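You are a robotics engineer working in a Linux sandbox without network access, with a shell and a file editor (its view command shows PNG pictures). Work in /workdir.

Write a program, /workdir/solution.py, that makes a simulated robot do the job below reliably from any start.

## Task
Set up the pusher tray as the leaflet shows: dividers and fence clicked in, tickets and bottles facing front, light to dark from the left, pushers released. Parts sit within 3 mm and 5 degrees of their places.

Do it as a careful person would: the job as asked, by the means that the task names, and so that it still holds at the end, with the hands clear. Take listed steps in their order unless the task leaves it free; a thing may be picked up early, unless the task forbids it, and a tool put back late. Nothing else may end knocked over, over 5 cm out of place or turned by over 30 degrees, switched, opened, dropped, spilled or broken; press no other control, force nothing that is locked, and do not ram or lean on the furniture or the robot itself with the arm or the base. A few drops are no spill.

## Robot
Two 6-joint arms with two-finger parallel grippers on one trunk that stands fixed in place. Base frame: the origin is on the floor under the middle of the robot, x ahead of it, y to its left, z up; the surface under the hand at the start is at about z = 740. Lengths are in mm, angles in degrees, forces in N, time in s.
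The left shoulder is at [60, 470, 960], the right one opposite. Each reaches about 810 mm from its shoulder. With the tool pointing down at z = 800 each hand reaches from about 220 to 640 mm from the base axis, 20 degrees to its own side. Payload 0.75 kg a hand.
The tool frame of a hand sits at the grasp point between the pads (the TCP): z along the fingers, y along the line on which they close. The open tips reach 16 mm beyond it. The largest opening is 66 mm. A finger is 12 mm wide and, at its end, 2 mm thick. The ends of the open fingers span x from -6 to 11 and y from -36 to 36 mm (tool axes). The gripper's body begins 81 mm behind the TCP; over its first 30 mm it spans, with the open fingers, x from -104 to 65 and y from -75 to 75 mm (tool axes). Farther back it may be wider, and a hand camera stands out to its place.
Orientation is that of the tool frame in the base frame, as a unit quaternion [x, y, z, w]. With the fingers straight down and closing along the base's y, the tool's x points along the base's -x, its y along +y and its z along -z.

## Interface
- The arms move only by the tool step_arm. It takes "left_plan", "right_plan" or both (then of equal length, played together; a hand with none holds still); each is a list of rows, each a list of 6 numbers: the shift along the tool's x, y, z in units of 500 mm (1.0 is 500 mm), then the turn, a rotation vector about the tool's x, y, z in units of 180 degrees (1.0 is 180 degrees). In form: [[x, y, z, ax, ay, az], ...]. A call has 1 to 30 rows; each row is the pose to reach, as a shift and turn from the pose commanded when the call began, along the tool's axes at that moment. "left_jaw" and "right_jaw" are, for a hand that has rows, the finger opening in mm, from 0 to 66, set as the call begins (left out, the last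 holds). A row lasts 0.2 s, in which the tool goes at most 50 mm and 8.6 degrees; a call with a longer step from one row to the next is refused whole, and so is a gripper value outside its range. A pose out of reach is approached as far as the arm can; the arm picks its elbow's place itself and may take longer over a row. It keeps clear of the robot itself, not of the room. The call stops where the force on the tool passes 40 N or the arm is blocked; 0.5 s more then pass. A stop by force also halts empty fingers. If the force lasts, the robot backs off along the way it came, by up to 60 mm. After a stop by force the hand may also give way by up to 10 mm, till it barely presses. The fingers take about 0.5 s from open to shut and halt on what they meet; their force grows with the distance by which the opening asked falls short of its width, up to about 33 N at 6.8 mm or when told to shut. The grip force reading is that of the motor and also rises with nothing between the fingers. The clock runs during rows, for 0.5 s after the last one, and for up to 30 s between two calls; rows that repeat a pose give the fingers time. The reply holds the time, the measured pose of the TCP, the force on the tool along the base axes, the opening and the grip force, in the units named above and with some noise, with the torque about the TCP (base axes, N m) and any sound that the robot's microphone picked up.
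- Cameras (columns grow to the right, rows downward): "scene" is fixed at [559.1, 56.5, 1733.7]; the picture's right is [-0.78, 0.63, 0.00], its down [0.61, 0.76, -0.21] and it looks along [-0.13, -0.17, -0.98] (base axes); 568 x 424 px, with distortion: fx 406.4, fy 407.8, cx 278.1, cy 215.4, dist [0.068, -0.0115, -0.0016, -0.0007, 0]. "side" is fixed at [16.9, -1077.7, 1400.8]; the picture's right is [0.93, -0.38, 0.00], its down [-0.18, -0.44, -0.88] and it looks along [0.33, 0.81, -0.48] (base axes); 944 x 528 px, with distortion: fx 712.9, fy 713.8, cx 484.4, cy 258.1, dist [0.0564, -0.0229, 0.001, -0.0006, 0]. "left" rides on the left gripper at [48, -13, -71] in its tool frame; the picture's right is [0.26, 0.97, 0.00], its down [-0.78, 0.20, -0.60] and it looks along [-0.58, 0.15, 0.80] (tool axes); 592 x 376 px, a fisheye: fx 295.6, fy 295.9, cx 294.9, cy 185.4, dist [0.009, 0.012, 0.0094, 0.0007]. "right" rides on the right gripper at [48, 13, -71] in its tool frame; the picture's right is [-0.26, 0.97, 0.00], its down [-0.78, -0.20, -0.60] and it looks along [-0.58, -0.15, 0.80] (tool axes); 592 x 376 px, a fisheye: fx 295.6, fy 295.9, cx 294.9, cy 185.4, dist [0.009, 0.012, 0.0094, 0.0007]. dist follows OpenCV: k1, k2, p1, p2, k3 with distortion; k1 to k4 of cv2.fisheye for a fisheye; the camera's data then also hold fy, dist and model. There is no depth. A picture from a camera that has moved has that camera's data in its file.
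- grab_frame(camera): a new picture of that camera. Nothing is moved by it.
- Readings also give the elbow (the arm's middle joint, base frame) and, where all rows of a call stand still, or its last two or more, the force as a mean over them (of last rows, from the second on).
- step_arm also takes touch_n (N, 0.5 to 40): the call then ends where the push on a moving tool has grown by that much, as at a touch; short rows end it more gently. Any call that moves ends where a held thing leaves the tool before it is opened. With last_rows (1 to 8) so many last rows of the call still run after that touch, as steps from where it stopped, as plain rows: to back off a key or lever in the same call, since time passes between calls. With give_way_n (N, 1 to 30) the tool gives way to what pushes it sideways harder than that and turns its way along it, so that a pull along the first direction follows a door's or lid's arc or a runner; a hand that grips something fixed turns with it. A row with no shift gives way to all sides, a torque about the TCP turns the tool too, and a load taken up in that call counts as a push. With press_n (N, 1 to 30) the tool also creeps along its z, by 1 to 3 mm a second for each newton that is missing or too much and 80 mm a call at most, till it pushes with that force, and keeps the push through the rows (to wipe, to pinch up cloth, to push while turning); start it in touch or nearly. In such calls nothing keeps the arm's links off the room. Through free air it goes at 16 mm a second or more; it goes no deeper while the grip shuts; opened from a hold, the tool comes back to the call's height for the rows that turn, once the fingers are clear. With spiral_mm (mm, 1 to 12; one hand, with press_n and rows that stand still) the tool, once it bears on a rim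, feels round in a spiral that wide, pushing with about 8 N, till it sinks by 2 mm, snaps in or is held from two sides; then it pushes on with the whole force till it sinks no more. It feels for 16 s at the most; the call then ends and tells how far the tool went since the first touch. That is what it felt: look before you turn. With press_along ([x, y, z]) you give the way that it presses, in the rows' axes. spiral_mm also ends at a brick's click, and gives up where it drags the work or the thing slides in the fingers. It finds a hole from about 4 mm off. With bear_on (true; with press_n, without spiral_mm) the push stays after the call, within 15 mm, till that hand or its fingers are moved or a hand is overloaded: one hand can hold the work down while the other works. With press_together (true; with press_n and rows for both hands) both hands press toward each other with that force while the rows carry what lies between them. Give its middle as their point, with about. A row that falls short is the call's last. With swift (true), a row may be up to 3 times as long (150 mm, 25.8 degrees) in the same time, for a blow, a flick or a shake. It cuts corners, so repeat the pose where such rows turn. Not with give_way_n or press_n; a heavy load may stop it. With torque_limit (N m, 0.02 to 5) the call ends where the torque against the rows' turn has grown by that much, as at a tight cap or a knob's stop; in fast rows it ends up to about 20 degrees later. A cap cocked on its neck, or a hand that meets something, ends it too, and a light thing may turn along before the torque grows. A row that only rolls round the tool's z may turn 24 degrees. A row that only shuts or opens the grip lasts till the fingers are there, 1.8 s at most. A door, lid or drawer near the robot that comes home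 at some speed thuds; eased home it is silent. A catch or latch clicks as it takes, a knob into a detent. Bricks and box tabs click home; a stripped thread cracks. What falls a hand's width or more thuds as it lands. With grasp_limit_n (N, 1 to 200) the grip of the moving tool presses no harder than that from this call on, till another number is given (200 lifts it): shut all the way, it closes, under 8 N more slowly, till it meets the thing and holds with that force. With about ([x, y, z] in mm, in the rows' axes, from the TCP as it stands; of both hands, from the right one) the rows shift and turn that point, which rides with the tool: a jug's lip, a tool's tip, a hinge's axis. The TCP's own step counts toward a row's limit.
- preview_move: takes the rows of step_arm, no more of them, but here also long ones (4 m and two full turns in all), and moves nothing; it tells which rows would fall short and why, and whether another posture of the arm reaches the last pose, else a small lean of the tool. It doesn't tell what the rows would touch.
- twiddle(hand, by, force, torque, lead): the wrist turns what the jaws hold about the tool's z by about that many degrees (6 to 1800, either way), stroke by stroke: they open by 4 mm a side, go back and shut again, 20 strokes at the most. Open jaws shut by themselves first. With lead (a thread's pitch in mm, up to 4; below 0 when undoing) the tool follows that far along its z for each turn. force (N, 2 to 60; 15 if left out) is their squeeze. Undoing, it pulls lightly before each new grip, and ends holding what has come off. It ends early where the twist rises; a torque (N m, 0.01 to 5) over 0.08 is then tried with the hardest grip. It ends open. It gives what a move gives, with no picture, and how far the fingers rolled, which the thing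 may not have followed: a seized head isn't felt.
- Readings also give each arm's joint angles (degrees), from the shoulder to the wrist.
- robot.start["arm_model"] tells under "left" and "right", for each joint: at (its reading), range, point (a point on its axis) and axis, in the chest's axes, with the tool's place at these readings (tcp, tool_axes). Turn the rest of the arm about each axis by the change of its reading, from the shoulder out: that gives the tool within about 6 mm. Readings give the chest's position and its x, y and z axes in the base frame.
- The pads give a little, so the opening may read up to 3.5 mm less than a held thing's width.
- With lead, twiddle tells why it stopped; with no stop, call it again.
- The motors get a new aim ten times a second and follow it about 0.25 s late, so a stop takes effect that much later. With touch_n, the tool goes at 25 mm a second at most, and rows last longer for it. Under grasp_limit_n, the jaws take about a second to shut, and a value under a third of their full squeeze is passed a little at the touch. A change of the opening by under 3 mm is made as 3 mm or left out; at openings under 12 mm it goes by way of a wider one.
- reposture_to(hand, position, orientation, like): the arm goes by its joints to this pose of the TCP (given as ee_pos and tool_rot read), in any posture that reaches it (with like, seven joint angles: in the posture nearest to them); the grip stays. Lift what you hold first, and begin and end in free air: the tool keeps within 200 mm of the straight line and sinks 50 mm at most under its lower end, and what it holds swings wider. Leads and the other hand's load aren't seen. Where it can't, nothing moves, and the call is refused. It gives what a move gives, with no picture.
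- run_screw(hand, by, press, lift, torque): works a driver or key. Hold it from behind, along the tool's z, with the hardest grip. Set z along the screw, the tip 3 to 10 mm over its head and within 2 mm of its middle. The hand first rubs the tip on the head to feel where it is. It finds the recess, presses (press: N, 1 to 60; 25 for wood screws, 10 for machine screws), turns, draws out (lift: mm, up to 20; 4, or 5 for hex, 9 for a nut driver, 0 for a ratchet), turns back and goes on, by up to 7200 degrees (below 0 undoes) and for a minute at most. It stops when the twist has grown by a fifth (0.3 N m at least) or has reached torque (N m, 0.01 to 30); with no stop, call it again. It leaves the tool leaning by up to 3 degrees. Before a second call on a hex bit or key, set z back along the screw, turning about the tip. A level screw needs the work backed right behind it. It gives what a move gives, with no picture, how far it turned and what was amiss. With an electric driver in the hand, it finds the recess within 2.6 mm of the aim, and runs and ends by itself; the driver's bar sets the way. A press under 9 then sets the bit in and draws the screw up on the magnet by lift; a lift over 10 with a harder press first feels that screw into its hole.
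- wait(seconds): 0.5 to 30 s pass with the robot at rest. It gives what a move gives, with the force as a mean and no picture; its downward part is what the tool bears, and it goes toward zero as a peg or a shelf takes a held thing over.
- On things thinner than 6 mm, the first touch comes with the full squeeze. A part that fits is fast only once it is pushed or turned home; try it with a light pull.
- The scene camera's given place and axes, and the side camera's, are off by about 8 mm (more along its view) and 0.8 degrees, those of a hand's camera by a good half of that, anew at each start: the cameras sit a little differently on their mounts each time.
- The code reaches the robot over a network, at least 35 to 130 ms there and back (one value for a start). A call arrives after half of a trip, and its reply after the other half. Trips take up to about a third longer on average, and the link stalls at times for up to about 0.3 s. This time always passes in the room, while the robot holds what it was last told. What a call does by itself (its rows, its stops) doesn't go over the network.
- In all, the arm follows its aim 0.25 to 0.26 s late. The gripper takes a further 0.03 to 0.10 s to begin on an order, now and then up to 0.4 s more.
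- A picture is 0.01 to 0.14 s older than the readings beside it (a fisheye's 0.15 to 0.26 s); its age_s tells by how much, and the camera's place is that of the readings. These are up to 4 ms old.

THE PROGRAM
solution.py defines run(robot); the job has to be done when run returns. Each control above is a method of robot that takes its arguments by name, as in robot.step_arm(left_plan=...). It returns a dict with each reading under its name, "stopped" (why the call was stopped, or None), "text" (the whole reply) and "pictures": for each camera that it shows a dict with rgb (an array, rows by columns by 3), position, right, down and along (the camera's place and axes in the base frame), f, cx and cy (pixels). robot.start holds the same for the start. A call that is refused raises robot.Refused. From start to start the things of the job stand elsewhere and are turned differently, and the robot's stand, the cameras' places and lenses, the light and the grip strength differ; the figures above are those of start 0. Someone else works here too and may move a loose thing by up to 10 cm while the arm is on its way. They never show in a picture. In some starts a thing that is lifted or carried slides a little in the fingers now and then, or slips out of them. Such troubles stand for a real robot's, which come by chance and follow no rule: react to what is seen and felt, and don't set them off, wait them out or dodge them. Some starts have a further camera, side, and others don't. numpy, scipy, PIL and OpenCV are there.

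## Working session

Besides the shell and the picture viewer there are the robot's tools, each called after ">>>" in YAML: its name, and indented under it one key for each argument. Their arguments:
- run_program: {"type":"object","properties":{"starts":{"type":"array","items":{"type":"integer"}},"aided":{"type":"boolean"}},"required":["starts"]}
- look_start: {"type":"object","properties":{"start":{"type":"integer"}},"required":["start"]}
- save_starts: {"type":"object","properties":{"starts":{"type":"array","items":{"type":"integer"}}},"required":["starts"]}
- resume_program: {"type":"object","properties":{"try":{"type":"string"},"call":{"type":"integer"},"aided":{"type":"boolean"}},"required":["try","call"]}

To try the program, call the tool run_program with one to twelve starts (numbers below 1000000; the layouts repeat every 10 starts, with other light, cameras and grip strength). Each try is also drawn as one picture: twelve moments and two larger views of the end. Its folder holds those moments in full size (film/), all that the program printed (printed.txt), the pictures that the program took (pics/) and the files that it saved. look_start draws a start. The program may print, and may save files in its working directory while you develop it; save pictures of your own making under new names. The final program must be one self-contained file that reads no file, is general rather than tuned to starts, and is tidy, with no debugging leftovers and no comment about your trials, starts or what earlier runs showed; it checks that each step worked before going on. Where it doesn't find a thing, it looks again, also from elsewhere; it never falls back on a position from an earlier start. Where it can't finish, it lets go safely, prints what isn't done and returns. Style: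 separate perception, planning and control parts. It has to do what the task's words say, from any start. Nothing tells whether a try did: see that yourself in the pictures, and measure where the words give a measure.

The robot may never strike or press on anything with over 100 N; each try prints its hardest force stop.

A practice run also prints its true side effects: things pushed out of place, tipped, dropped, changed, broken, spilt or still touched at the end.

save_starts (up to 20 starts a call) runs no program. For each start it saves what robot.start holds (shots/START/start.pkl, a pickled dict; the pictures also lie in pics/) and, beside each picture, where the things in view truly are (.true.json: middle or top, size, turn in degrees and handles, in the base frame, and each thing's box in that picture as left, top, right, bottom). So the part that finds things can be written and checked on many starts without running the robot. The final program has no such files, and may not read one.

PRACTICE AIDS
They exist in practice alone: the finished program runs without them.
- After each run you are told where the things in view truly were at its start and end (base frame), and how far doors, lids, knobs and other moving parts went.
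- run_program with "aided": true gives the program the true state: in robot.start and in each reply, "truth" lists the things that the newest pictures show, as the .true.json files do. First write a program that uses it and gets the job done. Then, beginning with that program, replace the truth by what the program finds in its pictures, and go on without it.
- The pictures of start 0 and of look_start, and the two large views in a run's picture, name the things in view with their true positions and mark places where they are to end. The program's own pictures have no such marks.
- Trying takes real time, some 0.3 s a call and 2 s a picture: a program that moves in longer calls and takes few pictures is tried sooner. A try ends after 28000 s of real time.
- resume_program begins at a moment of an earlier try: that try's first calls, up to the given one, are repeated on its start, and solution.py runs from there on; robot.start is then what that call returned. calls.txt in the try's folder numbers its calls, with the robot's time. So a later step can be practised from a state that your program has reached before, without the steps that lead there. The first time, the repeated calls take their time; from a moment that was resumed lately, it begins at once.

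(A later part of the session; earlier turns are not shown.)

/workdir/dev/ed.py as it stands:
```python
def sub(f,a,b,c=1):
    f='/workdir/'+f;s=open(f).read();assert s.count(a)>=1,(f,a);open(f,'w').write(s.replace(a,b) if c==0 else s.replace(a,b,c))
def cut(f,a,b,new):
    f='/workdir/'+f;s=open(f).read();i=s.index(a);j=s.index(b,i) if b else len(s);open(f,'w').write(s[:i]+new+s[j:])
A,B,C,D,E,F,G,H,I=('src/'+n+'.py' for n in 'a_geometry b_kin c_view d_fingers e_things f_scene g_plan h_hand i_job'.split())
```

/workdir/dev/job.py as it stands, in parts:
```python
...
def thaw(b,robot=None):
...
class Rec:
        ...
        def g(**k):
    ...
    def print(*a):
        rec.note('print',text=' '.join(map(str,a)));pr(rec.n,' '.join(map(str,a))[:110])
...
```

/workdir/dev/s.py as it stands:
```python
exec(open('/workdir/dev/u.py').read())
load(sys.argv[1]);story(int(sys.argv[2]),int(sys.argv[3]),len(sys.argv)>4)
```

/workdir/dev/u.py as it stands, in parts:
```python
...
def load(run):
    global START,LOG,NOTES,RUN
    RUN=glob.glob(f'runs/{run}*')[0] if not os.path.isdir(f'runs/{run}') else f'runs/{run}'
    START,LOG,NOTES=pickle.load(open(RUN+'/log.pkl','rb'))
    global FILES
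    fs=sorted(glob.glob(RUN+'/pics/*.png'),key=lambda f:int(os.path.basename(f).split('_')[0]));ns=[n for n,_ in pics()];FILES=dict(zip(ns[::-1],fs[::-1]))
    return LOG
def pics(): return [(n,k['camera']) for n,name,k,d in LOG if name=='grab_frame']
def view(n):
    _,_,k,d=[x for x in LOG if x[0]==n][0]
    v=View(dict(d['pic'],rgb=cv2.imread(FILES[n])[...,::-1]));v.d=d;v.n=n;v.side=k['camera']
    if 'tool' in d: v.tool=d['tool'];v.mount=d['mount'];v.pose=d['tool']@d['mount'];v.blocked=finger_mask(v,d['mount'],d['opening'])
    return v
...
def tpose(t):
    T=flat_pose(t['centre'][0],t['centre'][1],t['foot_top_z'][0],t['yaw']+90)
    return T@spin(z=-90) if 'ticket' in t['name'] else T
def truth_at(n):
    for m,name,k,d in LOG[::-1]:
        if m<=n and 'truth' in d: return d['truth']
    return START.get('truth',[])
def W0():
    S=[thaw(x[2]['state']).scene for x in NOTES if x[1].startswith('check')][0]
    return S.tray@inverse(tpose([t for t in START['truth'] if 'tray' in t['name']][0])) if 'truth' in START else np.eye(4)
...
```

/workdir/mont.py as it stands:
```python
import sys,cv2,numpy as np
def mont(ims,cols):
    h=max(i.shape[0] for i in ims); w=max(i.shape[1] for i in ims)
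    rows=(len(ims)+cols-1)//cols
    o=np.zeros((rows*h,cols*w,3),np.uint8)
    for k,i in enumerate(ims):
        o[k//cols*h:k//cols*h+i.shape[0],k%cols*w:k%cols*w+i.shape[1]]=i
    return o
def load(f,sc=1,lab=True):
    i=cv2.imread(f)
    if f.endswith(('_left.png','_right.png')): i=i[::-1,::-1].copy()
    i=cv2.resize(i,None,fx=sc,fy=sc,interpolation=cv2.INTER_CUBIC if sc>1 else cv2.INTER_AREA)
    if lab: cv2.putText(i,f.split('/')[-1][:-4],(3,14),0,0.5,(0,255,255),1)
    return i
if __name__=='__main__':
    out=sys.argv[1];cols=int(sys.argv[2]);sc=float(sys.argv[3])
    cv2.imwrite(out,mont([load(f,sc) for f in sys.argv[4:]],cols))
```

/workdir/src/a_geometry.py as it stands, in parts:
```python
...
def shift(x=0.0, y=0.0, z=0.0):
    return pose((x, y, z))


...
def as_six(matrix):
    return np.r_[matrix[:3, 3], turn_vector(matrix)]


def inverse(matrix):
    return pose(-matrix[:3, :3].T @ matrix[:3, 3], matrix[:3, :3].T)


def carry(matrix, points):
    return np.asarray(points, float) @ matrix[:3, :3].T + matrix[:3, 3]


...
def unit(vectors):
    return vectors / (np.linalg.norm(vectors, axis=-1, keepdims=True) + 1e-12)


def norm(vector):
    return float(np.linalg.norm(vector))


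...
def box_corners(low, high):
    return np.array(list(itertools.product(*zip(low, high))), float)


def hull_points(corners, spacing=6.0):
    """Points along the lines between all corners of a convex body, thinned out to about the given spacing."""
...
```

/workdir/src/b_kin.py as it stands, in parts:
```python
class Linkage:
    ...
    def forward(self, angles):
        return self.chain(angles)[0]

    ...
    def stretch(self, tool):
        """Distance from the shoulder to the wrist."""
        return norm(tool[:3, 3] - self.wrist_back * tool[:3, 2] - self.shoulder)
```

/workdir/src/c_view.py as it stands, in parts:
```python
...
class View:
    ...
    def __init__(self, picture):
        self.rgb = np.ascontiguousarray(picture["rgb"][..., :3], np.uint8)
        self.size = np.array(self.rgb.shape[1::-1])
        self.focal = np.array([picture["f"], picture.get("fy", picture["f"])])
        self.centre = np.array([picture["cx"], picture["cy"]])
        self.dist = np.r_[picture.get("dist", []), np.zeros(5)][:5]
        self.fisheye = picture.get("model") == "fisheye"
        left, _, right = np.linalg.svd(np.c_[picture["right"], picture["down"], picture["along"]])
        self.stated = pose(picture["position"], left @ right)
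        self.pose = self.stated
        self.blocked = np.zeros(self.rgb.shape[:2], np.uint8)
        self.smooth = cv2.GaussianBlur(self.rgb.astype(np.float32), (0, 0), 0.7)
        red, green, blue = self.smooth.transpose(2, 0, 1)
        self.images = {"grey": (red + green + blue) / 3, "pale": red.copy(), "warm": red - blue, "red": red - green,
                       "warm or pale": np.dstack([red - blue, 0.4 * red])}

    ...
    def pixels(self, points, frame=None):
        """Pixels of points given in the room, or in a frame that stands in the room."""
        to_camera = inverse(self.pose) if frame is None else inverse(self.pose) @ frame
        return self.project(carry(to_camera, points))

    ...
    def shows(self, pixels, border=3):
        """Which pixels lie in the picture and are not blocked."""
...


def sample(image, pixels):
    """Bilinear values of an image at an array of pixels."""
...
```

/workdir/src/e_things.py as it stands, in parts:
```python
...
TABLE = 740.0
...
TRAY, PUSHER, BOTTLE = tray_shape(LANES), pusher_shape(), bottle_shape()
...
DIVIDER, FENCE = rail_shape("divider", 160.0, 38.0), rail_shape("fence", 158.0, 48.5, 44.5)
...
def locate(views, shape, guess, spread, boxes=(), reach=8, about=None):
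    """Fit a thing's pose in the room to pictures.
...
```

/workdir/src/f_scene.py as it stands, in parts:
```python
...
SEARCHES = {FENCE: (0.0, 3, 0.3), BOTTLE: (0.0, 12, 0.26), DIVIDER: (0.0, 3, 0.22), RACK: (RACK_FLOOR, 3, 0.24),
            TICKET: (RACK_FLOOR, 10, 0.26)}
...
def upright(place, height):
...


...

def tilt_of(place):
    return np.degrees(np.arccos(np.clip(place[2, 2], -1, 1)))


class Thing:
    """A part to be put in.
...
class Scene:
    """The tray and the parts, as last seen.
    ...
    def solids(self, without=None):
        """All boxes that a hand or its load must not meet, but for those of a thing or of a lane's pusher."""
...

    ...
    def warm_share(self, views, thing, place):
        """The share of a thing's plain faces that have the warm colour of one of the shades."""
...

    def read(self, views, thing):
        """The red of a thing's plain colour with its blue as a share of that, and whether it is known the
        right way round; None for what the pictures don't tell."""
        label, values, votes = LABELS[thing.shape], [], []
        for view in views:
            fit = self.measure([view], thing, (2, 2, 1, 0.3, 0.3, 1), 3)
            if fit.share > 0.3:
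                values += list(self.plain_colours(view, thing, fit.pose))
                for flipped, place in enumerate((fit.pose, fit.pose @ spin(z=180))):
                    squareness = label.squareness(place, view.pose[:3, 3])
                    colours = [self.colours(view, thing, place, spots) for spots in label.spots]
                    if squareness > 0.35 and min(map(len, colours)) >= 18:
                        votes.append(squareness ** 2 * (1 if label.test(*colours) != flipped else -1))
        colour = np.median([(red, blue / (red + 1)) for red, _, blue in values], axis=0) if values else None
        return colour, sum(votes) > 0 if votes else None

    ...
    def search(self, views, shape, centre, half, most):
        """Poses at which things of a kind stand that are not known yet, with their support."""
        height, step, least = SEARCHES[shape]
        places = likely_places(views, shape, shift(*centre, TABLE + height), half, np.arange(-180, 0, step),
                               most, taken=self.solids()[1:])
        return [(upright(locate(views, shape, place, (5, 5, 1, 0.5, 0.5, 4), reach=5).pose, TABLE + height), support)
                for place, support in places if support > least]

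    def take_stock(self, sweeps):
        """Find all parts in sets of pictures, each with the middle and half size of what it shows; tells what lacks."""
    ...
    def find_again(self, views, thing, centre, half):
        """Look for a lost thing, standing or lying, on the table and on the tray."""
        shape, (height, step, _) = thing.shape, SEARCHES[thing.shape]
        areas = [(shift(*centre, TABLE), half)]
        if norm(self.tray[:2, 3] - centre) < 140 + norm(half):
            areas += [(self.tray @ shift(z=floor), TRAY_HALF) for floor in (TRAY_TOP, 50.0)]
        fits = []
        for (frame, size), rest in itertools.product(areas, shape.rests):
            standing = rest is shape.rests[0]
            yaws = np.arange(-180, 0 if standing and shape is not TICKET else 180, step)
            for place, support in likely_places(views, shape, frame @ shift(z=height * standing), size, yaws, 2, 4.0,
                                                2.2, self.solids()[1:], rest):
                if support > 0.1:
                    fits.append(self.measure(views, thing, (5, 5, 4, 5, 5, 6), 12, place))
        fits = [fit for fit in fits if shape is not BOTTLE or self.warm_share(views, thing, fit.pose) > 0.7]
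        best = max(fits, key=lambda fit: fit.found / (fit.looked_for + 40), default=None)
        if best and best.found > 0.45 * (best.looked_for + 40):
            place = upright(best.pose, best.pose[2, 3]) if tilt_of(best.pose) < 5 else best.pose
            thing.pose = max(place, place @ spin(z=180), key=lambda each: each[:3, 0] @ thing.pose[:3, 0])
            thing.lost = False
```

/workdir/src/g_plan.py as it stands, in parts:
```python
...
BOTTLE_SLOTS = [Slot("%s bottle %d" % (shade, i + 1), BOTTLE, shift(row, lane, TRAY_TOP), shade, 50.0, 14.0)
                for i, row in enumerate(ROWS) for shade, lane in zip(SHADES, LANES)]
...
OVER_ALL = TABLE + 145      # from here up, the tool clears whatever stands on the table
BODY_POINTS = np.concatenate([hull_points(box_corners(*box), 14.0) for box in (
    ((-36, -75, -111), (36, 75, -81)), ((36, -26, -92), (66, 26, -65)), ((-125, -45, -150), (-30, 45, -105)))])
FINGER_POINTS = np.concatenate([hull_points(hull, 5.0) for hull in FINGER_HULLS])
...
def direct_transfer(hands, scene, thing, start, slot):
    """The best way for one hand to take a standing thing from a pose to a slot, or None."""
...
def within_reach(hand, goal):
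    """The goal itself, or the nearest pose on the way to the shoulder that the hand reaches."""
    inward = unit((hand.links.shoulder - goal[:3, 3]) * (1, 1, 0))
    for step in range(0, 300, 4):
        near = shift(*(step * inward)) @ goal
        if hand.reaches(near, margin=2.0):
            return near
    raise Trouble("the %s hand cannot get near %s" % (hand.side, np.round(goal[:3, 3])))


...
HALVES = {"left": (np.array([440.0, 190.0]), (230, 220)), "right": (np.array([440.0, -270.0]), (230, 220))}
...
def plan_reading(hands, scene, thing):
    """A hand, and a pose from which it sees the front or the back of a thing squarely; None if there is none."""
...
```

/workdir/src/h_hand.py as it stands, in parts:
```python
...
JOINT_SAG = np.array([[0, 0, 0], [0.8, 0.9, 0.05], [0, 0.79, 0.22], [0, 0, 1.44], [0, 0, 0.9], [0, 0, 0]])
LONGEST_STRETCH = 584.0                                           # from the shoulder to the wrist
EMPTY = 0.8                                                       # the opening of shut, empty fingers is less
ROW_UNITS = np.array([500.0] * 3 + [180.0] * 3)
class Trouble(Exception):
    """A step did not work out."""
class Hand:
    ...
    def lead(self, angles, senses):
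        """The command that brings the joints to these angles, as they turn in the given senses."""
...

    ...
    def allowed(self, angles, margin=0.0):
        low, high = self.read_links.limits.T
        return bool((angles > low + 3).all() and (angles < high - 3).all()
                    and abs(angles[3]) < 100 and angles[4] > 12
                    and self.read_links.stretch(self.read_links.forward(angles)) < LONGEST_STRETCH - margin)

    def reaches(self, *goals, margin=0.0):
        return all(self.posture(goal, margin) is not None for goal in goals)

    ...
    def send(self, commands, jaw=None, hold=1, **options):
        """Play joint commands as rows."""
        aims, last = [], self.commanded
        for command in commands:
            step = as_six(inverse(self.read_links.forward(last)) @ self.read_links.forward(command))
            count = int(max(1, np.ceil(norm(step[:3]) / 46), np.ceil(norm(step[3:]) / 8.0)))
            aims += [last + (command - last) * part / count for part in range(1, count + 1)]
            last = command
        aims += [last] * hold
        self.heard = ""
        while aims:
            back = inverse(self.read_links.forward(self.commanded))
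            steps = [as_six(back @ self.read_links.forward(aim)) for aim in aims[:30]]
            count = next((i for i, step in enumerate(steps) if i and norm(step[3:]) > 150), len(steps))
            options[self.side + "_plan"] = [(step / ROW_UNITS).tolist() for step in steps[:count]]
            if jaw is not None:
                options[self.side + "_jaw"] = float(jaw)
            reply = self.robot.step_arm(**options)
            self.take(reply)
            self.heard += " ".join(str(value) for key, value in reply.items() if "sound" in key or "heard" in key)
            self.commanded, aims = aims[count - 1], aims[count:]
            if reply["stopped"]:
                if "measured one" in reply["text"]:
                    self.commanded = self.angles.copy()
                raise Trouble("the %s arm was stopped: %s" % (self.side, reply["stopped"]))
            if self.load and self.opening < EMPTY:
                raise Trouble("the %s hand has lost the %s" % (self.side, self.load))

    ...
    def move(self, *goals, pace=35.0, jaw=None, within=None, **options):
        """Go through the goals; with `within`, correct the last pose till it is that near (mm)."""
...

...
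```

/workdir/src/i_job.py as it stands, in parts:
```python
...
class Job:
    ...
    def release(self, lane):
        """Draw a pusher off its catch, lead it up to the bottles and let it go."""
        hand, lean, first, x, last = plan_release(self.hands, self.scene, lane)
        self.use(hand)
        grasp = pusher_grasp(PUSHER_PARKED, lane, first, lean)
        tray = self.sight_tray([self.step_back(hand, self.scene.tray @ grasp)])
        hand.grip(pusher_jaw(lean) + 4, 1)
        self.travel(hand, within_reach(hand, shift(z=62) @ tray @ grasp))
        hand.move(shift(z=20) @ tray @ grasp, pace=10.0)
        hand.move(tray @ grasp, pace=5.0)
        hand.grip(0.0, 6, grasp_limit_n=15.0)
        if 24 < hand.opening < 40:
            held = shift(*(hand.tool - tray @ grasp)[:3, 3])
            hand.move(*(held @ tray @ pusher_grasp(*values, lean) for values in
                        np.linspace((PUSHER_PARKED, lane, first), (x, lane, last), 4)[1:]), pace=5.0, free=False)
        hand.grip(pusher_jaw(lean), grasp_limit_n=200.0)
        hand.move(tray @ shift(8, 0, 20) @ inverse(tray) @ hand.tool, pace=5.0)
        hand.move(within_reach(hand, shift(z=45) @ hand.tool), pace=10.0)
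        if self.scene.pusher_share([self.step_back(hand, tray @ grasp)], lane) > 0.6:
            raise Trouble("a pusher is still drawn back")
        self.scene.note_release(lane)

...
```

View /workdir/v/a.png

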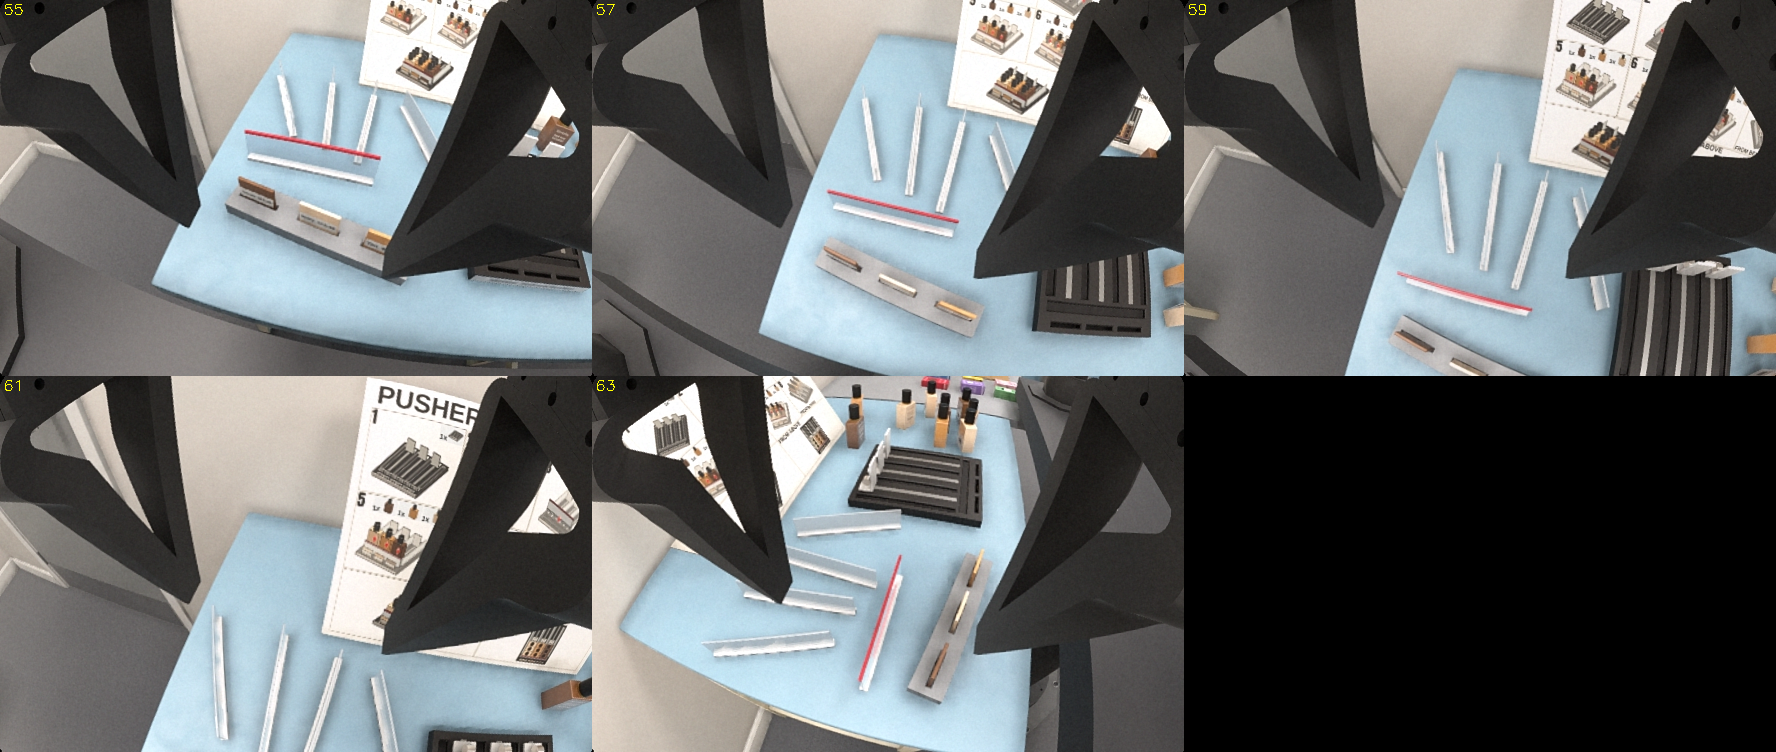

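```bash
cd /workdir && cp -r src src_015 && PYTHONPATH=dev python3 - <<'X'
from ed import *
sub(C,'''        self.images = {"grey": (red + green + blue) / 3, "pale": red.copy(), "warm": red - blue, "red": red - green,
                       "warm or pale": np.dstack([red - blue, 0.4 * red])}''','''        self.images = {"grey": (red + green + blue) / 3, "pale": red.copy(), "warm": red - blue,
                       "red": np.maximum(red - 2 * green + blue, 15), "warm or pale": np.dstack([red - blue, 0.4 * red])}''')
X
cat > dev/n1.py <<'X'
exec(open('/workdir/dev/u.py').read())
for r in sys.argv[1:]:
    load(r)
    j=thaw([x for x in NOTES if x[1].startswith('check divider')][0][2]['state'])
    n0=[x[0] for x in NOTES if x[1]=='check survey'][0]
    ns=[n for n,c in pics() if n>n0][:5];V=[view(n) for n in ns]
    S=Scene(j.scene.tray);S.fixtures=j.scene.fixtures[:1]
    SEARCHES[FENCE]=(0,3,0)
    o=S.search(V,FENCE,*HALVES['left'],3)
    print(r,[(p[:2,3].round().tolist(),round(s,2)) for p,s in o],'share',round(locate(V,FENCE,o[0][0],(3,3,1,.5,.5,1.5),reach=5).share,2))
X
python3 dev/n1.py 015_start5{0,1,2,3,4,5} & python3 dev/n1.py 015_start5{6,7,8,9} 015_start6{4,8}; wait
```

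```text
015_start56 [([357.0, 214.0], 0.42), ([546.0, 205.0], 0.28), ([486.0, 109.0], 0.25)] share 0.98
015_start57 [([425.0, 233.0], 0.46), ([549.0, 140.0], 0.28), ([558.0, 282.0], 0.27)] share 0.91
015_start58 [([364.0, 213.0], 0.44), ([544.0, 231.0], 0.33), ([483.0, 140.0], 0.33)] share 0.98
015_start59 [([394.0, 186.0], 0.42), ([574.0, 233.0], 0.29), ([507.0, 157.0], 0.29)] share 0.95
015_start64 [([386.0, 224.0], 0.44), ([565.0, 218.0], 0.28), ([519.0, 145.0], 0.28)] share 0.99
015_start68 [([363.0, 213.0], 0.43), ([544.0, 231.0], 0.33), ([482.0, 140.0], 0.31)] share 0.95
015_start50 [([494.0, 160.0], 0.39), ([390.0, 221.0], 0.38), ([508.0, 218.0], 0.32)] share 0.43
015_start51 [([354.0, 103.0], 0.43), ([546.0, 143.0], 0.28), ([595.0, 189.0], 0.26)] share 0.83
015_start52 [([361.0, 178.0], 0.44), ([553.0, 193.0], 0.27), ([489.0, 144.0], 0.26)] share 0.94
015_start53 [([387.0, 146.0], 0.46), ([502.0, 78.0], 0.28), ([498.0, 158.0], 0.28)] share 0.75
015_start54 [([386.0, 223.0], 0.46), ([519.0, 145.0], 0.29), ([566.0, 218.0], 0.29)] share 0.96
015_start55 [([391.0, 202.0], 0.42), ([541.0, 202.0], 0.29), ([564.0, 118.0], 0.27)] share 0.96
```

```bash
cd /workdir && PYTHONPATH=dev python3 - <<'X'
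from ed import *
sub(F,'''def tilt_of(place):''','''def rim_redness(views, place):
    """How red the pictures are along the top of a rail, were it the fence."""
    rim = carry(place, [(x, 0, FENCE.high[2] - 2) for x in range(-70, 71, 10)])
    values = [sample(cv2.dilate(view.images["red"], np.ones((5, 5))), view.pixels(rim))[view.shows(view.pixels(rim))]
              for view in views]
    return np.median(np.concatenate(values + [[0]]))


def tilt_of(place):''')
X
cat > dev/n1.py <<'X'
exec(open('/workdir/dev/u.py').read())
for r in sys.argv[1:]:
    load(r)
    j=thaw([x for x in NOTES if x[1].startswith('check divider')][0][2]['state'])
    n0=[x[0] for x in NOTES if x[1]=='check survey'][0]
    ns=[n for n,c in pics() if n>n0][:5];V=[view(n) for n in ns]
    print(r,[(t.shape.name[0],round(rim_redness(V,t.pose))) for t in j.scene.things if t.shape in (FENCE,DIVIDER)])
X
python3 dev/n1.py 015_start5{0,1,2,3,4,5} & python3 dev/n1.py 015_start5{6,7,8,9} 015_start6{4,8}; wait
```

```text
015_start56 [('f', 84), ('d', 15), ('d', 15), ('d', 15), ('d', 15)]
015_start57 [('f', 108), ('d', 15), ('d', 15), ('d', 15), ('d', 15)]
015_start58 [('f', 107), ('d', 15), ('d', 15), ('d', 15), ('d', 15)]
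015_start59 [('f', 106), ('d', 15), ('d', 15), ('d', 15), ('d', 15)]
015_start64 [('f', 103), ('d', 15), ('d', 15), ('d', 15), ('d', 15)]
015_start68 [('f', 100), ('d', 15), ('d', 15), ('d', 15), ('d', 15)]
015_start50 [('f', 15), ('d', 15), ('d', 15), ('d', 15), ('d', 121)]
015_start51 [('f', 119), ('d', 15), ('d', 15), ('d', 15), ('d', 15)]
015_start52 [('f', 104), ('d', 15), ('d', 15), ('d', 15), ('d', 15)]
015_start53 [('f', 114), ('d', 15), ('d', 15), ('d', 15), ('d', 15)]
015_start54 [('f', 110), ('d', 15), ('d', 15), ('d', 15), ('d', 15)]
015_start55 [('f', 102), ('d', 15), ('d', 15), ('d', 15), ('d', 15)]
```

```bash
cd /workdir && PYTHONPATH=dev python3 - <<'X'
from ed import *
sub(F,'''    def read(self, views, thing):''','''    def has_colours(self, views, thing, place):
        """Whether the colours at a place are those of a thing's kind."""
        if thing.shape in (DIVIDER, FENCE):
            return (rim_redness(views, place) > 40) == (thing.shape is FENCE)
        return thing.shape is not BOTTLE or self.warm_share(views, thing, place) > 0.7

    def read(self, views, thing):''')
sub(F,'''                               most, taken=self.solids()[1:])
        return [(upright(locate(views, shape, place, (5, 5, 1, 0.5, 0.5, 4), reach=5).pose, TABLE + height), support)
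                for place, support in places if support > least]''','''                               most + 3, taken=self.solids()[1:])
        places = [(upright(locate(views, shape, place, (5, 5, 1, 0.5, 0.5, 4), reach=5).pose, TABLE + height), support)
                  for place, support in places if support > least]
        return [each for each in places if self.has_colours(views, Thing(shape, each[0]), each[0])]''')
sub(F,'''if shape is not BOTTLE or self.warm_share(views, thing, fit.pose) > 0.7]''','''if self.has_colours(views, thing, fit.pose)]''')
sub(G,'''BODY_POINTS = np.concatenate([hull_points(box_corners(*box), 14.0) for box in (
    ((-36, -75, -111), (36, 75, -81)), ((36, -26, -92), (66, 26, -65)), ((-125, -45, -150), (-30, 45, -105)))])''','''BODY_BOXES = ((-36, -75, -111), (36, 75, -81)), ((36, -26, -92), (66, 26, -65)), ((-125, -45, -150), (-30, 45, -105))
BODY_POINTS = np.concatenate([hull_points(box_corners(*box), 14.0) for box in BODY_BOXES])''')
sub(G,'''    """The goal itself, or the nearest pose on the way to the shoulder that the hand reaches."""
    inward = unit((hand.links.shoulder - goal[:3, 3]) * (1, 1, 0))
    for step in range(0, 300, 4):
        near = shift(*(step * inward)) @ goal''','''    """The goal itself, or the nearest pose on the line through the shoulder that the hand reaches."""
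    inward = unit((hand.links.shoulder - goal[:3, 3]) * (1, 1, 0))
    for step in sorted(range(-120, 300, 4), key=abs):
        near = shift(*(step * inward)) @ goal''')
sub(H,'''LONGEST_STRETCH = 584.0                                           # from the shoulder to the wrist
''','''SHORTEST_STRETCH, LONGEST_STRETCH = 190.0, 584.0                  # from the shoulder to the wrist
BASE_ROOM = 100.0                                                 # kept between the gripper and the arm's first axis
''')
sub(H,'''        low, high = self.read_links.limits.T
        return bool((angles > low + 3).all() and (angles < high - 3).all()
                    and abs(angles[3]) < 100 and angles[4] > 12
                    and self.read_links.stretch(self.read_links.forward(angles)) < LONGEST_STRETCH - margin)''','''        low, high = self.read_links.limits.T
        if (angles < low + 3).any() or (angles > high - 3).any() or abs(angles[3]) > 100 or angles[4] < 12:
            return False
        tool = self.read_links.forward(angles)
        off_base = np.hypot(*(carry(tool, BODY_POINTS) - self.read_links.shoulder)[:, :2].T).min()
        return (SHORTEST_STRETCH + margin < self.read_links.stretch(tool) < LONGEST_STRETCH - margin
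                and off_base > BASE_ROOM + margin)''')
sub(H,'''            if self.load and self.opening < EMPTY:''','''            if "out of reach" in reply["text"]:
                self.commanded = self.lead(self.angles, 0)
                raise Trouble("the %s arm fell short" % self.side)
            if self.load and self.opening < EMPTY:''')
sub(I,'''        hand.move(tray @ shift(8, 0, 20) @ inverse(tray) @ hand.tool, pace=5.0)''','''        hand.move(within_reach(hand, tray @ shift(8, 0, 20) @ inverse(tray) @ hand.tool), pace=5.0)''')
X
cat > dev/n2.py <<'X'
exec(open('/workdir/dev/u.py').read())
for r in sys.argv[1:]:
    load(r);t0=time.time()
    j=thaw([x for x in NOTES if x[1].startswith('check divider')][0][2]['state'])
    n0=[x[0] for x in NOTES if x[1]=='check survey'][0]
    ns=[n for n,c in pics() if n>n0][:10];V=[view(n) for n in ns]
    S=Scene(j.scene.tray)
    lack=S.take_stock([(V[:5],*HALVES['left']),(V[5:],*HALVES['right'])])
    d=max(min(norm((t.pose-o.pose)[:2,3]) for o in j.scene.things if o.shape is t.shape) for t in S.things)
    ws=min(S.warm_share(V[5:],t,t.pose) for t in S.things if t.shape is BOTTLE)
    h=j.hands[1];pr=[plan_reading(j.hands,S,t) for t in S.things if t.shape is BOTTLE]
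    print(r,lack,round(d,1),round(ws,2),'reading plans',sum(p is not None for p in pr),'direct',sum(direct_transfer(j.hands,S,t,t.pose,BOTTLE_SLOTS[8]) is not None for t in S.things if t.shape is BOTTLE),round(time.time()-t0))
X
python3 dev/n2.py 015_start5{0,1,2,3,4,5} & python3 dev/n2.py 015_start5{6,7,8,9} 015_start6{4,8}; wait; python3 -c "
exec(open('dev/u.py').read());print(len(BODY_POINTS))"
```

```text
015_start50 [] 121.1 1.0 reading plans 9 direct 9 78
015_start51 [] 0.8 0.95 reading plans 9 direct 9 71
015_start52 [] 0.1 1.0 reading plans 9 direct 9 62
015_start53 [] 0.0 1.0 reading plans 9 direct 9 62
015_start54 [] 0.1 1.0 reading plans 9 direct 9 60
015_start55 [] 0.0 0.95 reading plans 9 direct 9 82
015_start56 [] 0.1 1.0 reading plans 9 direct 9 68
015_start57 [] 0.4 1.0 reading plans 9 direct 9 73
015_start58 [] 0.2 0.93 reading plans 9 direct 9 69
015_start59 [] 0.0 1.0 reading plans 9 direct 9 85
015_start64 [] 0.0 1.0 reading plans 9 direct 9 78
015_start68 [] 0.1 0.94 reading plans 9 direct 9 76
346
```

```bash
cd /workdir && cat > dev/n3.py <<'X'
exec(open('/workdir/dev/u.py').read())
for r in sorted(glob.glob('runs/015_start*')):
    load(os.path.basename(r))
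    picks=[(n,k) for n,t,k in NOTES if t=='pick']+[(9999,None)]
    retries=[n for n,t,k in NOTES if t=='print' and k['text'].startswith('retry')]
    for (n0,k),(n1,_) in zip(picks,picks[1:]):
        if 'ticket' not in k['thing']: continue
        L=[x for x in LOG if n0<x[0]<=n1]
        for i,(n,name,kk,d) in enumerate(L):
            if name=='grab_frame' and 'look_at_load' in d['stack'] and 'lower' in L[i+1][3]['stack']:
                tr=[t for t in d['truth'] if 'tray' in t['name']];tk=[t for t in d['truth'] if 'ticket' in t['name']]
                if not tr or not tk: continue
                tray=tpose(tr[0]);slot=tray@k['place'];T=min((tpose(t) for t in tk),key=lambda T:norm((T-slot)[:2,3])+abs(T[2,3]-769))
                e=as_six(inverse(slot)@T)
                d1=L[i+1][3];d2=L[i+2][3]
                R=slot[:3,:3].T
                m1=R@(d1['tool']-d['tool'])[:3,3];m2=R@(d2['tool']-d['tool'])[:3,3];g=R@(d1['goal']-d['tool'])[:3,3]
                bad=any(n<x<=n+4 for x in retries)
                if bad or len(sys.argv)>1: print(r[-2:],n,k['side'][0],k['slot'][:5],'at look',e[[0,1,5]].round(1),'aim',(e[:2]+g[:2]).round(1),'hover',(e[:2]+m1[:2]).round(1),'in',(e[:2]+m2[:2]).round(1),'FAIL' if bad else '')
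X
python3 dev/n3.py all | sed 's/  */ /g'
```

```text
51 288 l ivory at look [-0.3 0.4 0. ] aim [-0.5 -0.3] hover [0.7 0.9] in [-0.9 -0.3] 
51 313 r cocoa at look [-1.2 -0.8 0. ] aim [-0.2 -0.6] hover [ 0.1 -1.8] in [-1.2 -0.2] 
51 339 r tan t at look [ 0.7 -0.7 0. ] aim [ 0.2 -0.1] hover [-0.3 0.7] in [-0.2 0.6] 
51 369 l ivory at look [-0.3 1.4 0. ] aim [-0.7 0.4] hover [-1.4 1. ] in [-1.7 0.5] 
52 286 l cocoa at look [-1.7 2.4 0. ] aim [-1.7 0.6] hover [-2.6 -0.1] in [-1.2 0.6] 
52 314 r tan t at look [0.3 1.3 0. ] aim [0. 0.8] hover [0.4 1.3] in [-0. 0.9] 
52 342 l ivory at look [-2.7 1.2 0. ] aim [-1. 1.3] hover [-1.5 1.9] in [-1.1 1.3] 
53 258 l cocoa at look [-1.1 0.6 0. ] aim [-0.8 0.5] hover [-2.3 1.2] in [-1.3 0.1] 
53 287 l tan t at look [-1.1 1.6 0. ] aim [0.2 0.3] hover [-1.8 0.5] in [-0.4 0.3] 
53 312 l ivory at look [-0.7 0.7 0. ] aim [0.3 0.4] hover [-0.6 -0.2] in [-0.8 0.4] 
54 282 l ivory at look [-0.8 0.6 0. ] aim [-1.1 0.4] hover [-2.1 1.4] in [-1.5 0.8] 
54 306 r cocoa at look [-1.1 -0.2 0. ] aim [-0.8 -1. ] hover [-1.6 -0.6] in [-1.3 -0.8] 
54 333 l tan t at look [-2. -0.1 0. ] aim [-1.7 -0.4] hover [-1.7 -0.9] in [-2. -0.6] 
54 359 l ivory at look [0.2 0.4 0. ] aim [-0.9 -0.3] hover [-0.3 0.2] in [-0.6 0.2] 
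55 288 l ivory at look [1.7 0.3 0. ] aim [-0.6 0.4] hover [-1.1 0.2] in [-0.1 0.4] 
55 313 r cocoa at look [-0.2 1.1 0. ] aim [-0.2 0.5] hover [0.4 1.2] in [0.5 0.6] 
55 342 l tan t at look [1.4 1.2 0. ] aim [1. 0.7] hover [0.3 1. ] in [0.9 1.2] FAIL
55 347 l tan t at look [2.5 2. 0. ] aim [0.4 1.5] hover [0.7 0.6] in [0.5 1. ] 
55 374 l ivory at look [1.7 0.3 0. ] aim [0.5 0.5] hover [1.5 0.6] in [1.4 1.1] FAIL
55 379 l ivory at look [0.7 0.5 0. ] aim [0.1 0.6] hover [0.3 1.3] in [-0.1 0.8] 
56 254 l cocoa at look [ 0.3 -0.8 0. ] aim [ 0.2 -0.4] hover [1.7 1. ] in [0. 0.3] 
56 279 l tan t at look [0.5 0.2 1. ] aim [ 0.4 -0.3] hover [-0.1 -0.1] in [0.7 0.1] 
56 304 l ivory at look [ 1. -0.9 1. ] aim [ 0.9 -0.8] hover [ 2.2 -0.1] in [ 0.9 -0.4] 
57 257 l ivory at look [ 0.4 -0.9 0. ] aim [-0.1 -0.1] hover [-0.8 -1.3] in [0.8 0.4] FAIL
57 262 l ivory at look [-0.7 0. 0. ] aim [-0.7 0.9] hover [-0.4 0.1] in [0. 1.2] FAIL
57 267 l ivory at look [2.3 0.4 0. ] aim [3.3 0.7] hover [3.1 0.7] in [5.6 2.1] FAIL
57 272 l ivory at look [-3. 1.7 0. ] aim [-3.8 1. ] hover [-3.1 1.4] in [-1.3 0.8] 
57 297 r cocoa at look [ 0.2 0.6 -1. ] aim [ 0. -0.5] hover [ 0.3 -0.1] in [-0.2 -0.7] 
57 323 l tan t at look [0.8 0.4 0. ] aim [0.4 0.4] hover [ 0.9 -0.6] in [1.3 0.2] FAIL
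57 328 l tan t at look [-0.1 -0.7 0. ] aim [-0.1 0.4] hover [0.9 0.1] in [0.4 1.5] FAIL
57 333 l tan t at look [1.8 0.6 0. ] aim [3.4 0.5] hover [2.4 0.8] in [5.6 2.2] FAIL
57 338 l tan t at look [-2.3 1. 0. ] aim [-2.8 0.2] hover [-2.7 1.4] in [-0.6 -0.2] 
57 364 l ivory at look [0.2 1.1 0. ] aim [-0.2 0.6] hover [-2. -1.2] in [-0.7 1.2] 
58 280 l cocoa at look [-1.2 0.4 0. ] aim [-0.5 -0.7] hover [-0.9 0.9] in [-0.9 -0.6] 
58 308 l tan t at look [1.6 1.1 0. ] aim [ 0.6 -0.1] hover [-0. 1.] in [-0.7 -0.1] 
58 334 l ivory at look [-0.6 0.3 0. ] aim [ 0.1 -0.8] hover [-0.4 0.3] in [ 0.2 -0.1] 
59 261 l cocoa at look [-0.7 0.4 0. ] aim [-0.4 0. ] hover [-1.4 0.4] in [-1.2 0.1] 
59 290 l tan t at look [-2.7 0.3 0. ] aim [-1.9 0.3] hover [-2.1 0.6] in [-1.6 0.6] 
59 316 l ivory at look [-0.7 0.2 0. ] aim [-0.6 0.9] hover [-1.1 -0.7] in [-0.8 1.2] 
64 283 l ivory at look [-1. -0.4 0. ] aim [-1.4 -0.4] hover [-1.3 -0.6] in [-1. -0.3] 
64 309 r cocoa at look [-1.2 -1.2 0. ] aim [ 0.1 -0.6] hover [ 0.2 -1.3] in [-1.3 0.4] FAIL
64 314 r cocoa at look [-0.1 -0.4 0. ] aim [-0.4 -0.7] hover [-0.4 -0.4] in [-0.6 -0.5] 
64 339 l tan t at look [-1.2 -1.3 0. ] aim [-1. -0.6] hover [-1.1 -0.6] in [-0.8 -0.4] 
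64 365 l ivory at look [0.4 1.4 0. ] aim [-0.2 -0.1] hover [0.2 1.2] in [0.2 0.7] 
68 282 l cocoa at look [-0. -1.6 0. ] aim [-0.1 -1.1] hover [-1.2 -1.9] in [ 0.4 -0.5] 
68 308 l tan t at look [-1.3 -0.2 0. ] aim [-1.5 -1.1] hover [-1.1 -0. ] in [-1.6 -0.8] 
68 335 l ivory at look [0.4 0.4 0. ] aim [0.1 0. ] hover [-0.1 0.3] in [-0. 0.5] FAIL
68 342 l ivory at look [-0.6 0.3 0. ] aim [-0.1 -0.5] hover [-1.5 -0.6] in [-0.2 -0.2] FAIL
68 349 l ivory at look [ 3.5 -0.3 0. ] aim [3.7 0.5] hover [4.9 2.3] in [4.4 3.3] FAIL
68 354 l ivory at look [-1.7 1.3 0. ] aim [-3. -0.1] hover [-3.5 -0.2] in [-1.4 0. ] 
```

```bash
cd /workdir && python3 dev/s.py 015_start68 334 362 m | cut -c1-140;  python3 dev/s.py 015_start57 256 262 m | cut -c1-140
```

```text
334 ['follow', 'move'] 357.6 16.7 816.4 miss 0.1 -0.4 1.1 F 1.4 -1.9 3.2 w 2.9  
335    ticket look_at_load 0.91/23 | d -0.4 -0.1 -0.3 -0.0 0.2 -0.0 | err -0.6 0.0 3.5 0.1 0.2 0.2
335    tray measure_tray 0.82/385 | d 0.4 0.3 0.0 -0.2 -0.3 0.1 | err 0.4 0.3 0.0 -0.2 -0.3 0.1
336 ['follow', 'move'] 357.5 17.3 809.5 miss 0.2 0.1 1.3 F 1.1 -1.7 2.8 w 2.9  
337 ['follow', 'move'] 357.7 17.2 796.6 miss 0.4 0.1 0.3 F -0.3 0.4 5.5 w 2.9  
338 ['follow', 'move'] 358.3 17.3 796.3 miss 1.0 0.3 3.6 F 3.6 -4.8 10.6 w 2.9  
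339 ['press', 'lower'] 358.3 17.5 796.3  F 0.9 -2.0 7.6 w 2.9  
339 PRINT retry ivory ticket
340 ['follow', 'move'] 357.9 17.1 819.8 miss -0.4 -0.4 -0.5 F -0.7 -0.1 -5.2 w 2.9  
341 ['follow', 'move'] 358.1 17.8 816.6 miss 0.9 0.7 1.4 F 2.3 -2.9 2.4 w 2.9  
342    ticket look_at_load 0.78/23 | d -0.0 0.0 0.2 -0.0 0.2 -0.1 | err -0.2 0.8 3.9 0.5 -0.2 0.2
342    tray measure_tray 0.81/426 | d 0.5 0.2 -0.2 -0.4 -0.4 0.1 | err 0.5 0.2 -0.2 -0.4 -0.4 0.1
343 ['follow', 'move'] 357.3 18.8 807.0 miss 0.0 1.4 -0.5 F 0.0 0.2 2.8 w 2.9  
344 ['follow', 'move'] 357.6 17.4 796.3 miss 0.3 0.1 0.8 F -7.2 11.1 3.1 w 2.9  
345 ['follow', 'move'] 357.8 17.7 796.3 miss 0.4 0.4 4.3 F 1.3 -0.9 9.7 w 2.9  
346 ['press', 'lower'] 357.9 17.6 796.2  F 3.2 -4.5 7.6 w 2.9  
346 PRINT retry ivory ticket
347 ['follow', 'move'] 357.9 17.2 819.4 miss 0.0 -0.4 -0.1 F -0.8 0.1 -5.2 w 2.9  
348 ['follow', 'move'] 356.6 14.4 813.4 miss -0.3 0.4 -1.2 F -6.9 11.7 1.3 w 2.9  
349    ticket look_at_load 0.78/23 | d -0.0 0.0 0.1 -0.0 0.2 -0.0 | err -0.8 0.3 3.8 0.5 -0.1 0.1
349    tray measure_tray 0.77/453 | d 0.6 0.5 0.2 -0.3 -0.1 0.1 | err 0.6 0.5 0.2 -0.3 -0.1 0.1
350 ['follow', 'move'] 359.1 12.8 810.4 miss 1.6 -1.3 2.1 F -2.2 2.1 2.5 w 2.9  
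351 ['follow', 'move'] 360.1 13.2 807.9 miss 2.7 -0.9 11.7 F -5.7 8.6 13.5 w 2.9  
351 PRINT retry ivory ticket
352 ['follow', 'move'] 359.9 12.5 821.1 miss -0.3 -0.7 0.9 F -0.6 -0.5 -5.4 w 2.9  
353 ['follow', 'move'] 359.0 19.5 816.7 miss 0.9 -1.7 1.4 F 7.2 -12.4 -3.5 w 2.9  
354    ticket look_at_load 0.78/23 | d -0.0 -0.0 0.1 -0.0 0.1 -0.0 | err -0.7 0.5 4.2 0.3 -0.4 0.1
354    tray measure_tray 0.70/446 | d 0.3 0.5 0.0 -0.1 -0.1 0.1 | err 0.3 0.5 0.0 -0.1 -0.1 0.1
355 ['follow', 'move'] 357.7 21.5 808.0 miss -0.1 0.5 -0.2 F -1.0 1.8 5.3 w 2.9  
356 ['follow', 'move'] 357.8 19.4 797.8 miss -0.1 -1.6 1.5 F -0.3 0.1 4.7 w 2.9  
357 ['follow', 'move'] 357.5 19.3 796.2 miss -0.4 -1.6 3.5 F 0.5 -1.2 6.9 w 2.9  
358 ['press', 'lower'] 357.7 19.2 796.2  F 5.4 -8.6 7.2 w 2.9  
359 ['press', 'let_go'] 357.7 19.1 796.2  F 4.6 -7.4 -1.9 w 2.9  
360 ['grip', 'let_go'] 358.3 18.8 796.3  F 4.4 -6.6 -1.6 w 9.5  
361 ['follow', 'move'] 358.8 17.6 829.4 miss 0.5 -1.2 -1.0 F -0.4 0.2 -5.0 w 9.5  
362 ['follow', 'move'] 363.9 54.9 870.2 miss 2.7 -2.0 -1.1 F 8.0 -11.0 -2.0 w 65.9  
256 ['follow', 'move'] 368.9 -17.2 811.9 miss -0.8 0.3 -1.4 F 2.1 -3.0 2.2 w 3.1  
257    ticket look_at_load 0.88/16 | d -0.0 0.0 0.3 -0.0 -0.0 0.0 | err 0.4 0.3 0.9 0.1 -0.2 0.1
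257    tray measure_tray 0.66/447 | d 0.1 -0.2 0.4 -0.2 0.0 0.1 | err 0.1 -0.2 0.4 -0.2 0.0 0.1
258 ['follow', 'move'] 368.6 -15.9 805.9 miss -1.2 0.8 -0.4 F -7.0 8.8 2.0 w 3.1  
259 ['follow', 'move'] 370.1 -17.7 800.2 miss 0.4 -1.0 5.9 F 1.2 -0.5 8.7 w 3.1  
259 PRINT retry ivory ticket
260 ['follow', 'move'] 370.2 -17.4 819.1 miss 0.1 0.3 0.8 F -0.2 0.5 -5.5 w 3.1  
261 ['follow', 'move'] 369.5 -16.7 813.4 miss -0.3 -0.0 0.2 F 0.5 -0.7 2.6 w 3.1  
262    ticket look_at_load 0.88/16 | d -0.1 0.0 0.0 0.0 0.0 0.0 | err 1.0 -0.4 0.4 -0.3 -0.2 -0.1
262    tray measure_tray 0.75/512 | d 0.7 -0.2 0.3 -0.2 0.0 0.1 | err 0.7 -0.2 0.3 -0.2 0.0 0.1
```

```bash
cd /workdir && python3 dev/s.py 015_start68 316 334 m | cut -c1-140; python3 - <<'X'
exec(open('/workdir/dev/u.py').read())
for r in sorted(glob.glob('runs/015_start*')):
    load(os.path.basename(r));W=W0();o=[]
    for n,t,k in NOTES:
        if t=='fit' and k['shape']=='ticket' and k['by'][0]=='look_at_load':
            c=[W@tpose(x) for x in truth_at(n) if 'ticket' in x['name']];T=min(c,key=lambda T:norm((T-k['pose'])[:3,3]));o.append((inverse(T)@k['pose'])[2,3])
    print(r[-2:],np.round(o,1))
X
```

```text
316 ['follow', 'move'] 351.5 -34.5 837.1 miss -0.3 0.5 0.4 F 0.3 -0.1 -4.9 w 9.5  
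317 ['follow', 'move'] 359.2 21.8 867.1 miss 1.5 0.8 0.7 F 7.7 -11.7 -1.9 w 65.9  
318    tray measure_tray 0.70/305 | d 0.1 0.3 0.3 -0.0 -0.1 0.0 | err 0.1 0.3 0.3 -0.0 -0.1 0.0
318    ticket check_placed 0.88/49 | d -0.2 0.8 0.4 -0.4 -0.0 -0.1 | err -0.1 1.0 0.6 -0.4 -0.0 -0.0
318 PICK left ivory ticket -> ivory ticket p-0 h-0 305.0 190.4 745.0
319 ['follow', 'move'] 300.3 224.7 864.8 miss -0.5 -0.5 -0.2 F 5.1 -5.7 -1.9 w 65.9  
320    ticket measure 0.96/49 | d 0.2 -0.6 0.1 -0.1 0.0 0.1 | err 0.9 0.1 0.1 -0.1 0.0 0.5
321 ['grip', 'pick'] 300.6 225.1 865.0  F 5.6 -6.9 -2.2 w 27.9  
322 ['follow', 'move'] 304.7 187.9 823.3 miss 0.2 -2.2 -0.7 F -4.0 5.8 1.3 w 27.9  
323    ticket measure 0.96/98 | d 0.1 -0.2 -0.1 -0.1 0.0 -0.1 | err 1.0 -0.1 -0.1 -0.2 0.0 0.3
324 ['follow', 'move'] 304.4 188.3 810.8 miss -0.0 -1.7 -1.1 F 0.4 -1.5 3.1 w 15.8  
325 ['follow', 'move'] 303.6 189.9 790.6 miss -0.8 -0.0 0.7 F 0.4 -2.4 3.1 w 15.8  
326 ['grip', 'pick'] 304.0 190.1 790.4  F 0.3 -1.7 4.6 w 2.9  
327 ['follow', 'move'] 304.9 188.5 815.4 miss 0.8 -1.6 -0.1 F 0.7 -0.1 -5.4 w 2.9  
328 ['follow', 'move'] 305.1 188.2 825.2 miss 0.2 -0.3 -0.1 F -0.2 0.9 -5.3 w 2.9  
329 ['follow', 'move'] 358.4 53.4 841.3 miss -2.1 0.6 -0.4 F -6.5 9.4 0.8 w 2.9  
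330    ticket look_at_load 0.70/23 | d -1.2 -0.2 -1.0 0.0 0.3 -0.1 | err -0.4 0.3 4.6 -0.1 0.5 -0.2
330    ticket look_at_load 0.78/23 | d -2.3 -0.1 -2.1 -0.0 2.3 -0.0 | err -1.5 0.4 3.5 -0.2 2.6 -0.2
330    tray measure_tray 0.80/183 | d 0.6 0.4 -0.0 -0.0 -0.2 0.1 | err 0.6 0.4 -0.0 -0.0 -0.2 0.1
331 ['follow', 'move'] 358.7 52.7 847.5 miss 0.3 -0.8 3.1 F 2.5 -3.3 -4.3 w 2.9  
332 ['follow', 'move'] 356.3 15.9 845.3 miss -1.2 -1.2 0.9 F -7.1 11.6 0.2 w 2.9  
333 ['follow', 'move'] 357.8 16.1 826.9 miss 0.3 -1.1 2.6 F 0.7 -1.6 3.0 w 2.9  
334 ['follow', 'move'] 357.6 16.7 816.4 miss 0.1 -0.4 1.1 F 1.4 -1.9 3.2 w 2.9  
50 []
51 [ 0.3  0.1 -0.9 -0.5 -0.5 -0.4  1.   1.4]
52 [ 0.4  0.5  0.2 -0.2  0.7  1.6]
53 [1.  1.5 0.2 0.1 0.6 0.7]
54 [ 1.1  0.4 -0.2 -0.2 -0.5 -0.4  0.9  1.   0.2  1.1]
55 [-0.5  0.7 -0.1  0.1  0.2  0.1  0.5 -1.4 -0.9 -0.5]
56 [0.5 1.7 0.5 1.4 1.  0.9]
57 [ 0.   0.9  0.4  0.4  1.5 -0.6 -0.   1.2  0.5  1.5  1.6  1.5  1.5  0.6  0.6]
58 [ 0.1 -0.1 -1.6  0.4  1.4 -0.6  0.4]
59 [ 0.8  0.7 -0.7  0.9  0.6  0.7]
64 [ 0.   0.6 -0.1 -0.1  0.7  0.5  0.9  0.7  0.9]
68 [ 0.4  0.1  0.3 -0.6  0.3  4.6  3.5  3.5  3.9  3.8  4.2]
```

```bash
cd /workdir && cat > dev/n4.py <<'X'
exec(open('/workdir/dev/u.py').read())
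# true pose of the held thing in the tool frame at each picture, against the grasp at the pick
for r in sorted(sum((glob.glob('runs/%s_start*'%a) for a in sys.argv[1:]),[])):
    try: load(os.path.basename(r));W=W0()
    except Exception as e: continue
    picks=[(n,k) for n,t,k in NOTES if t=='pick']+[(9999,None)];o=[];cnt=0
    for (n0,k),(n1,_) in zip(picks,picks[1:]):
        kind=k['thing'].split()[-1];L=[x for x in LOG if n0<x[0]<=n1]
        g=[x for x in L if x[1]=='step_arm' and x[3]['stack'][1:3]==['grip','pick']]
        if len(g)<2 or 'tool' not in g[-1][3]: continue
        rel0=inverse(g[-1][3]['tool'])@k['pose']
        for n,name,kk,d in L:
            if name=='grab_frame' and 'look_at_load' in d['stack'] and 'truth' in d:
                c=[W@tpose(x) for x in d['truth'] if kind in x['name']];E=d['tool']@rel0
                if not c: continue
                T=min(c,key=lambda T:norm((T-E)[:3,3]));e=(inverse(E)@T)[:3,3]
                if norm(e)<25:
                    cnt+=1
                    if abs(e[2])>2.8 or norm(e[:2])>4.5: o.append('%d %s %s'%(n,k['thing'],e.round(1)))
    print(r[5:],cnt,'; '.join(o[:6]))
X
python3 dev/n4.py 012 013 014 015 | sed 's/  */ /g' | cut -c1-330
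```

```text
012_start34 0 
013_start40 0 
013_start41 0 
013_start42 0 
013_start43 0 
013_start45 0 
013_start46 0 
013_start47 0 
013_start48 0 
013_start49 0 
014_start45 34 
014_start48 35 446 ivory bottle [-0.4 -0.2 -6.8]; 448 ivory bottle [-0.4 -0.5 -7.2]; 675 tan bottle [-6.8 -2.7 -0.9]; 677 tan bottle [-10. -4.5 4.6]; 683 tan bottle [-6.4 -1.2 11.8]; 723 tan bottle [-7. -4. 1.7]
014_start49 30 208 divider [ 2.1 -0.3 -4.9]
015_start50 0 
015_start51 34 
015_start52 32 584 cocoa bottle [-1.1 5.2 1.1]; 586 cocoa bottle [-1.8 4.5 1. ]
015_start53 31 591 tan bottle [ 1.3 -1.8 -10.2]; 593 tan bottle [ 1.8 -1.3 -10.4]
015_start54 34 
015_start55 36 
015_start56 30 
015_start57 38 
015_start58 32 
015_start59 28 207 divider [ 0.8 -0.5 -3.3]
015_start64 33 
015_start68 35 330 ivory ticket [-0.5 -1.4 -5.8]; 335 ivory ticket [-0.8 -1.2 -5. ]; 342 ivory ticket [-1.2 -2.1 -5.2]; 349 ivory ticket [-0.7 -1.5 -4.9]; 354 ivory ticket [-0.9 -1.7 -5.2]
```

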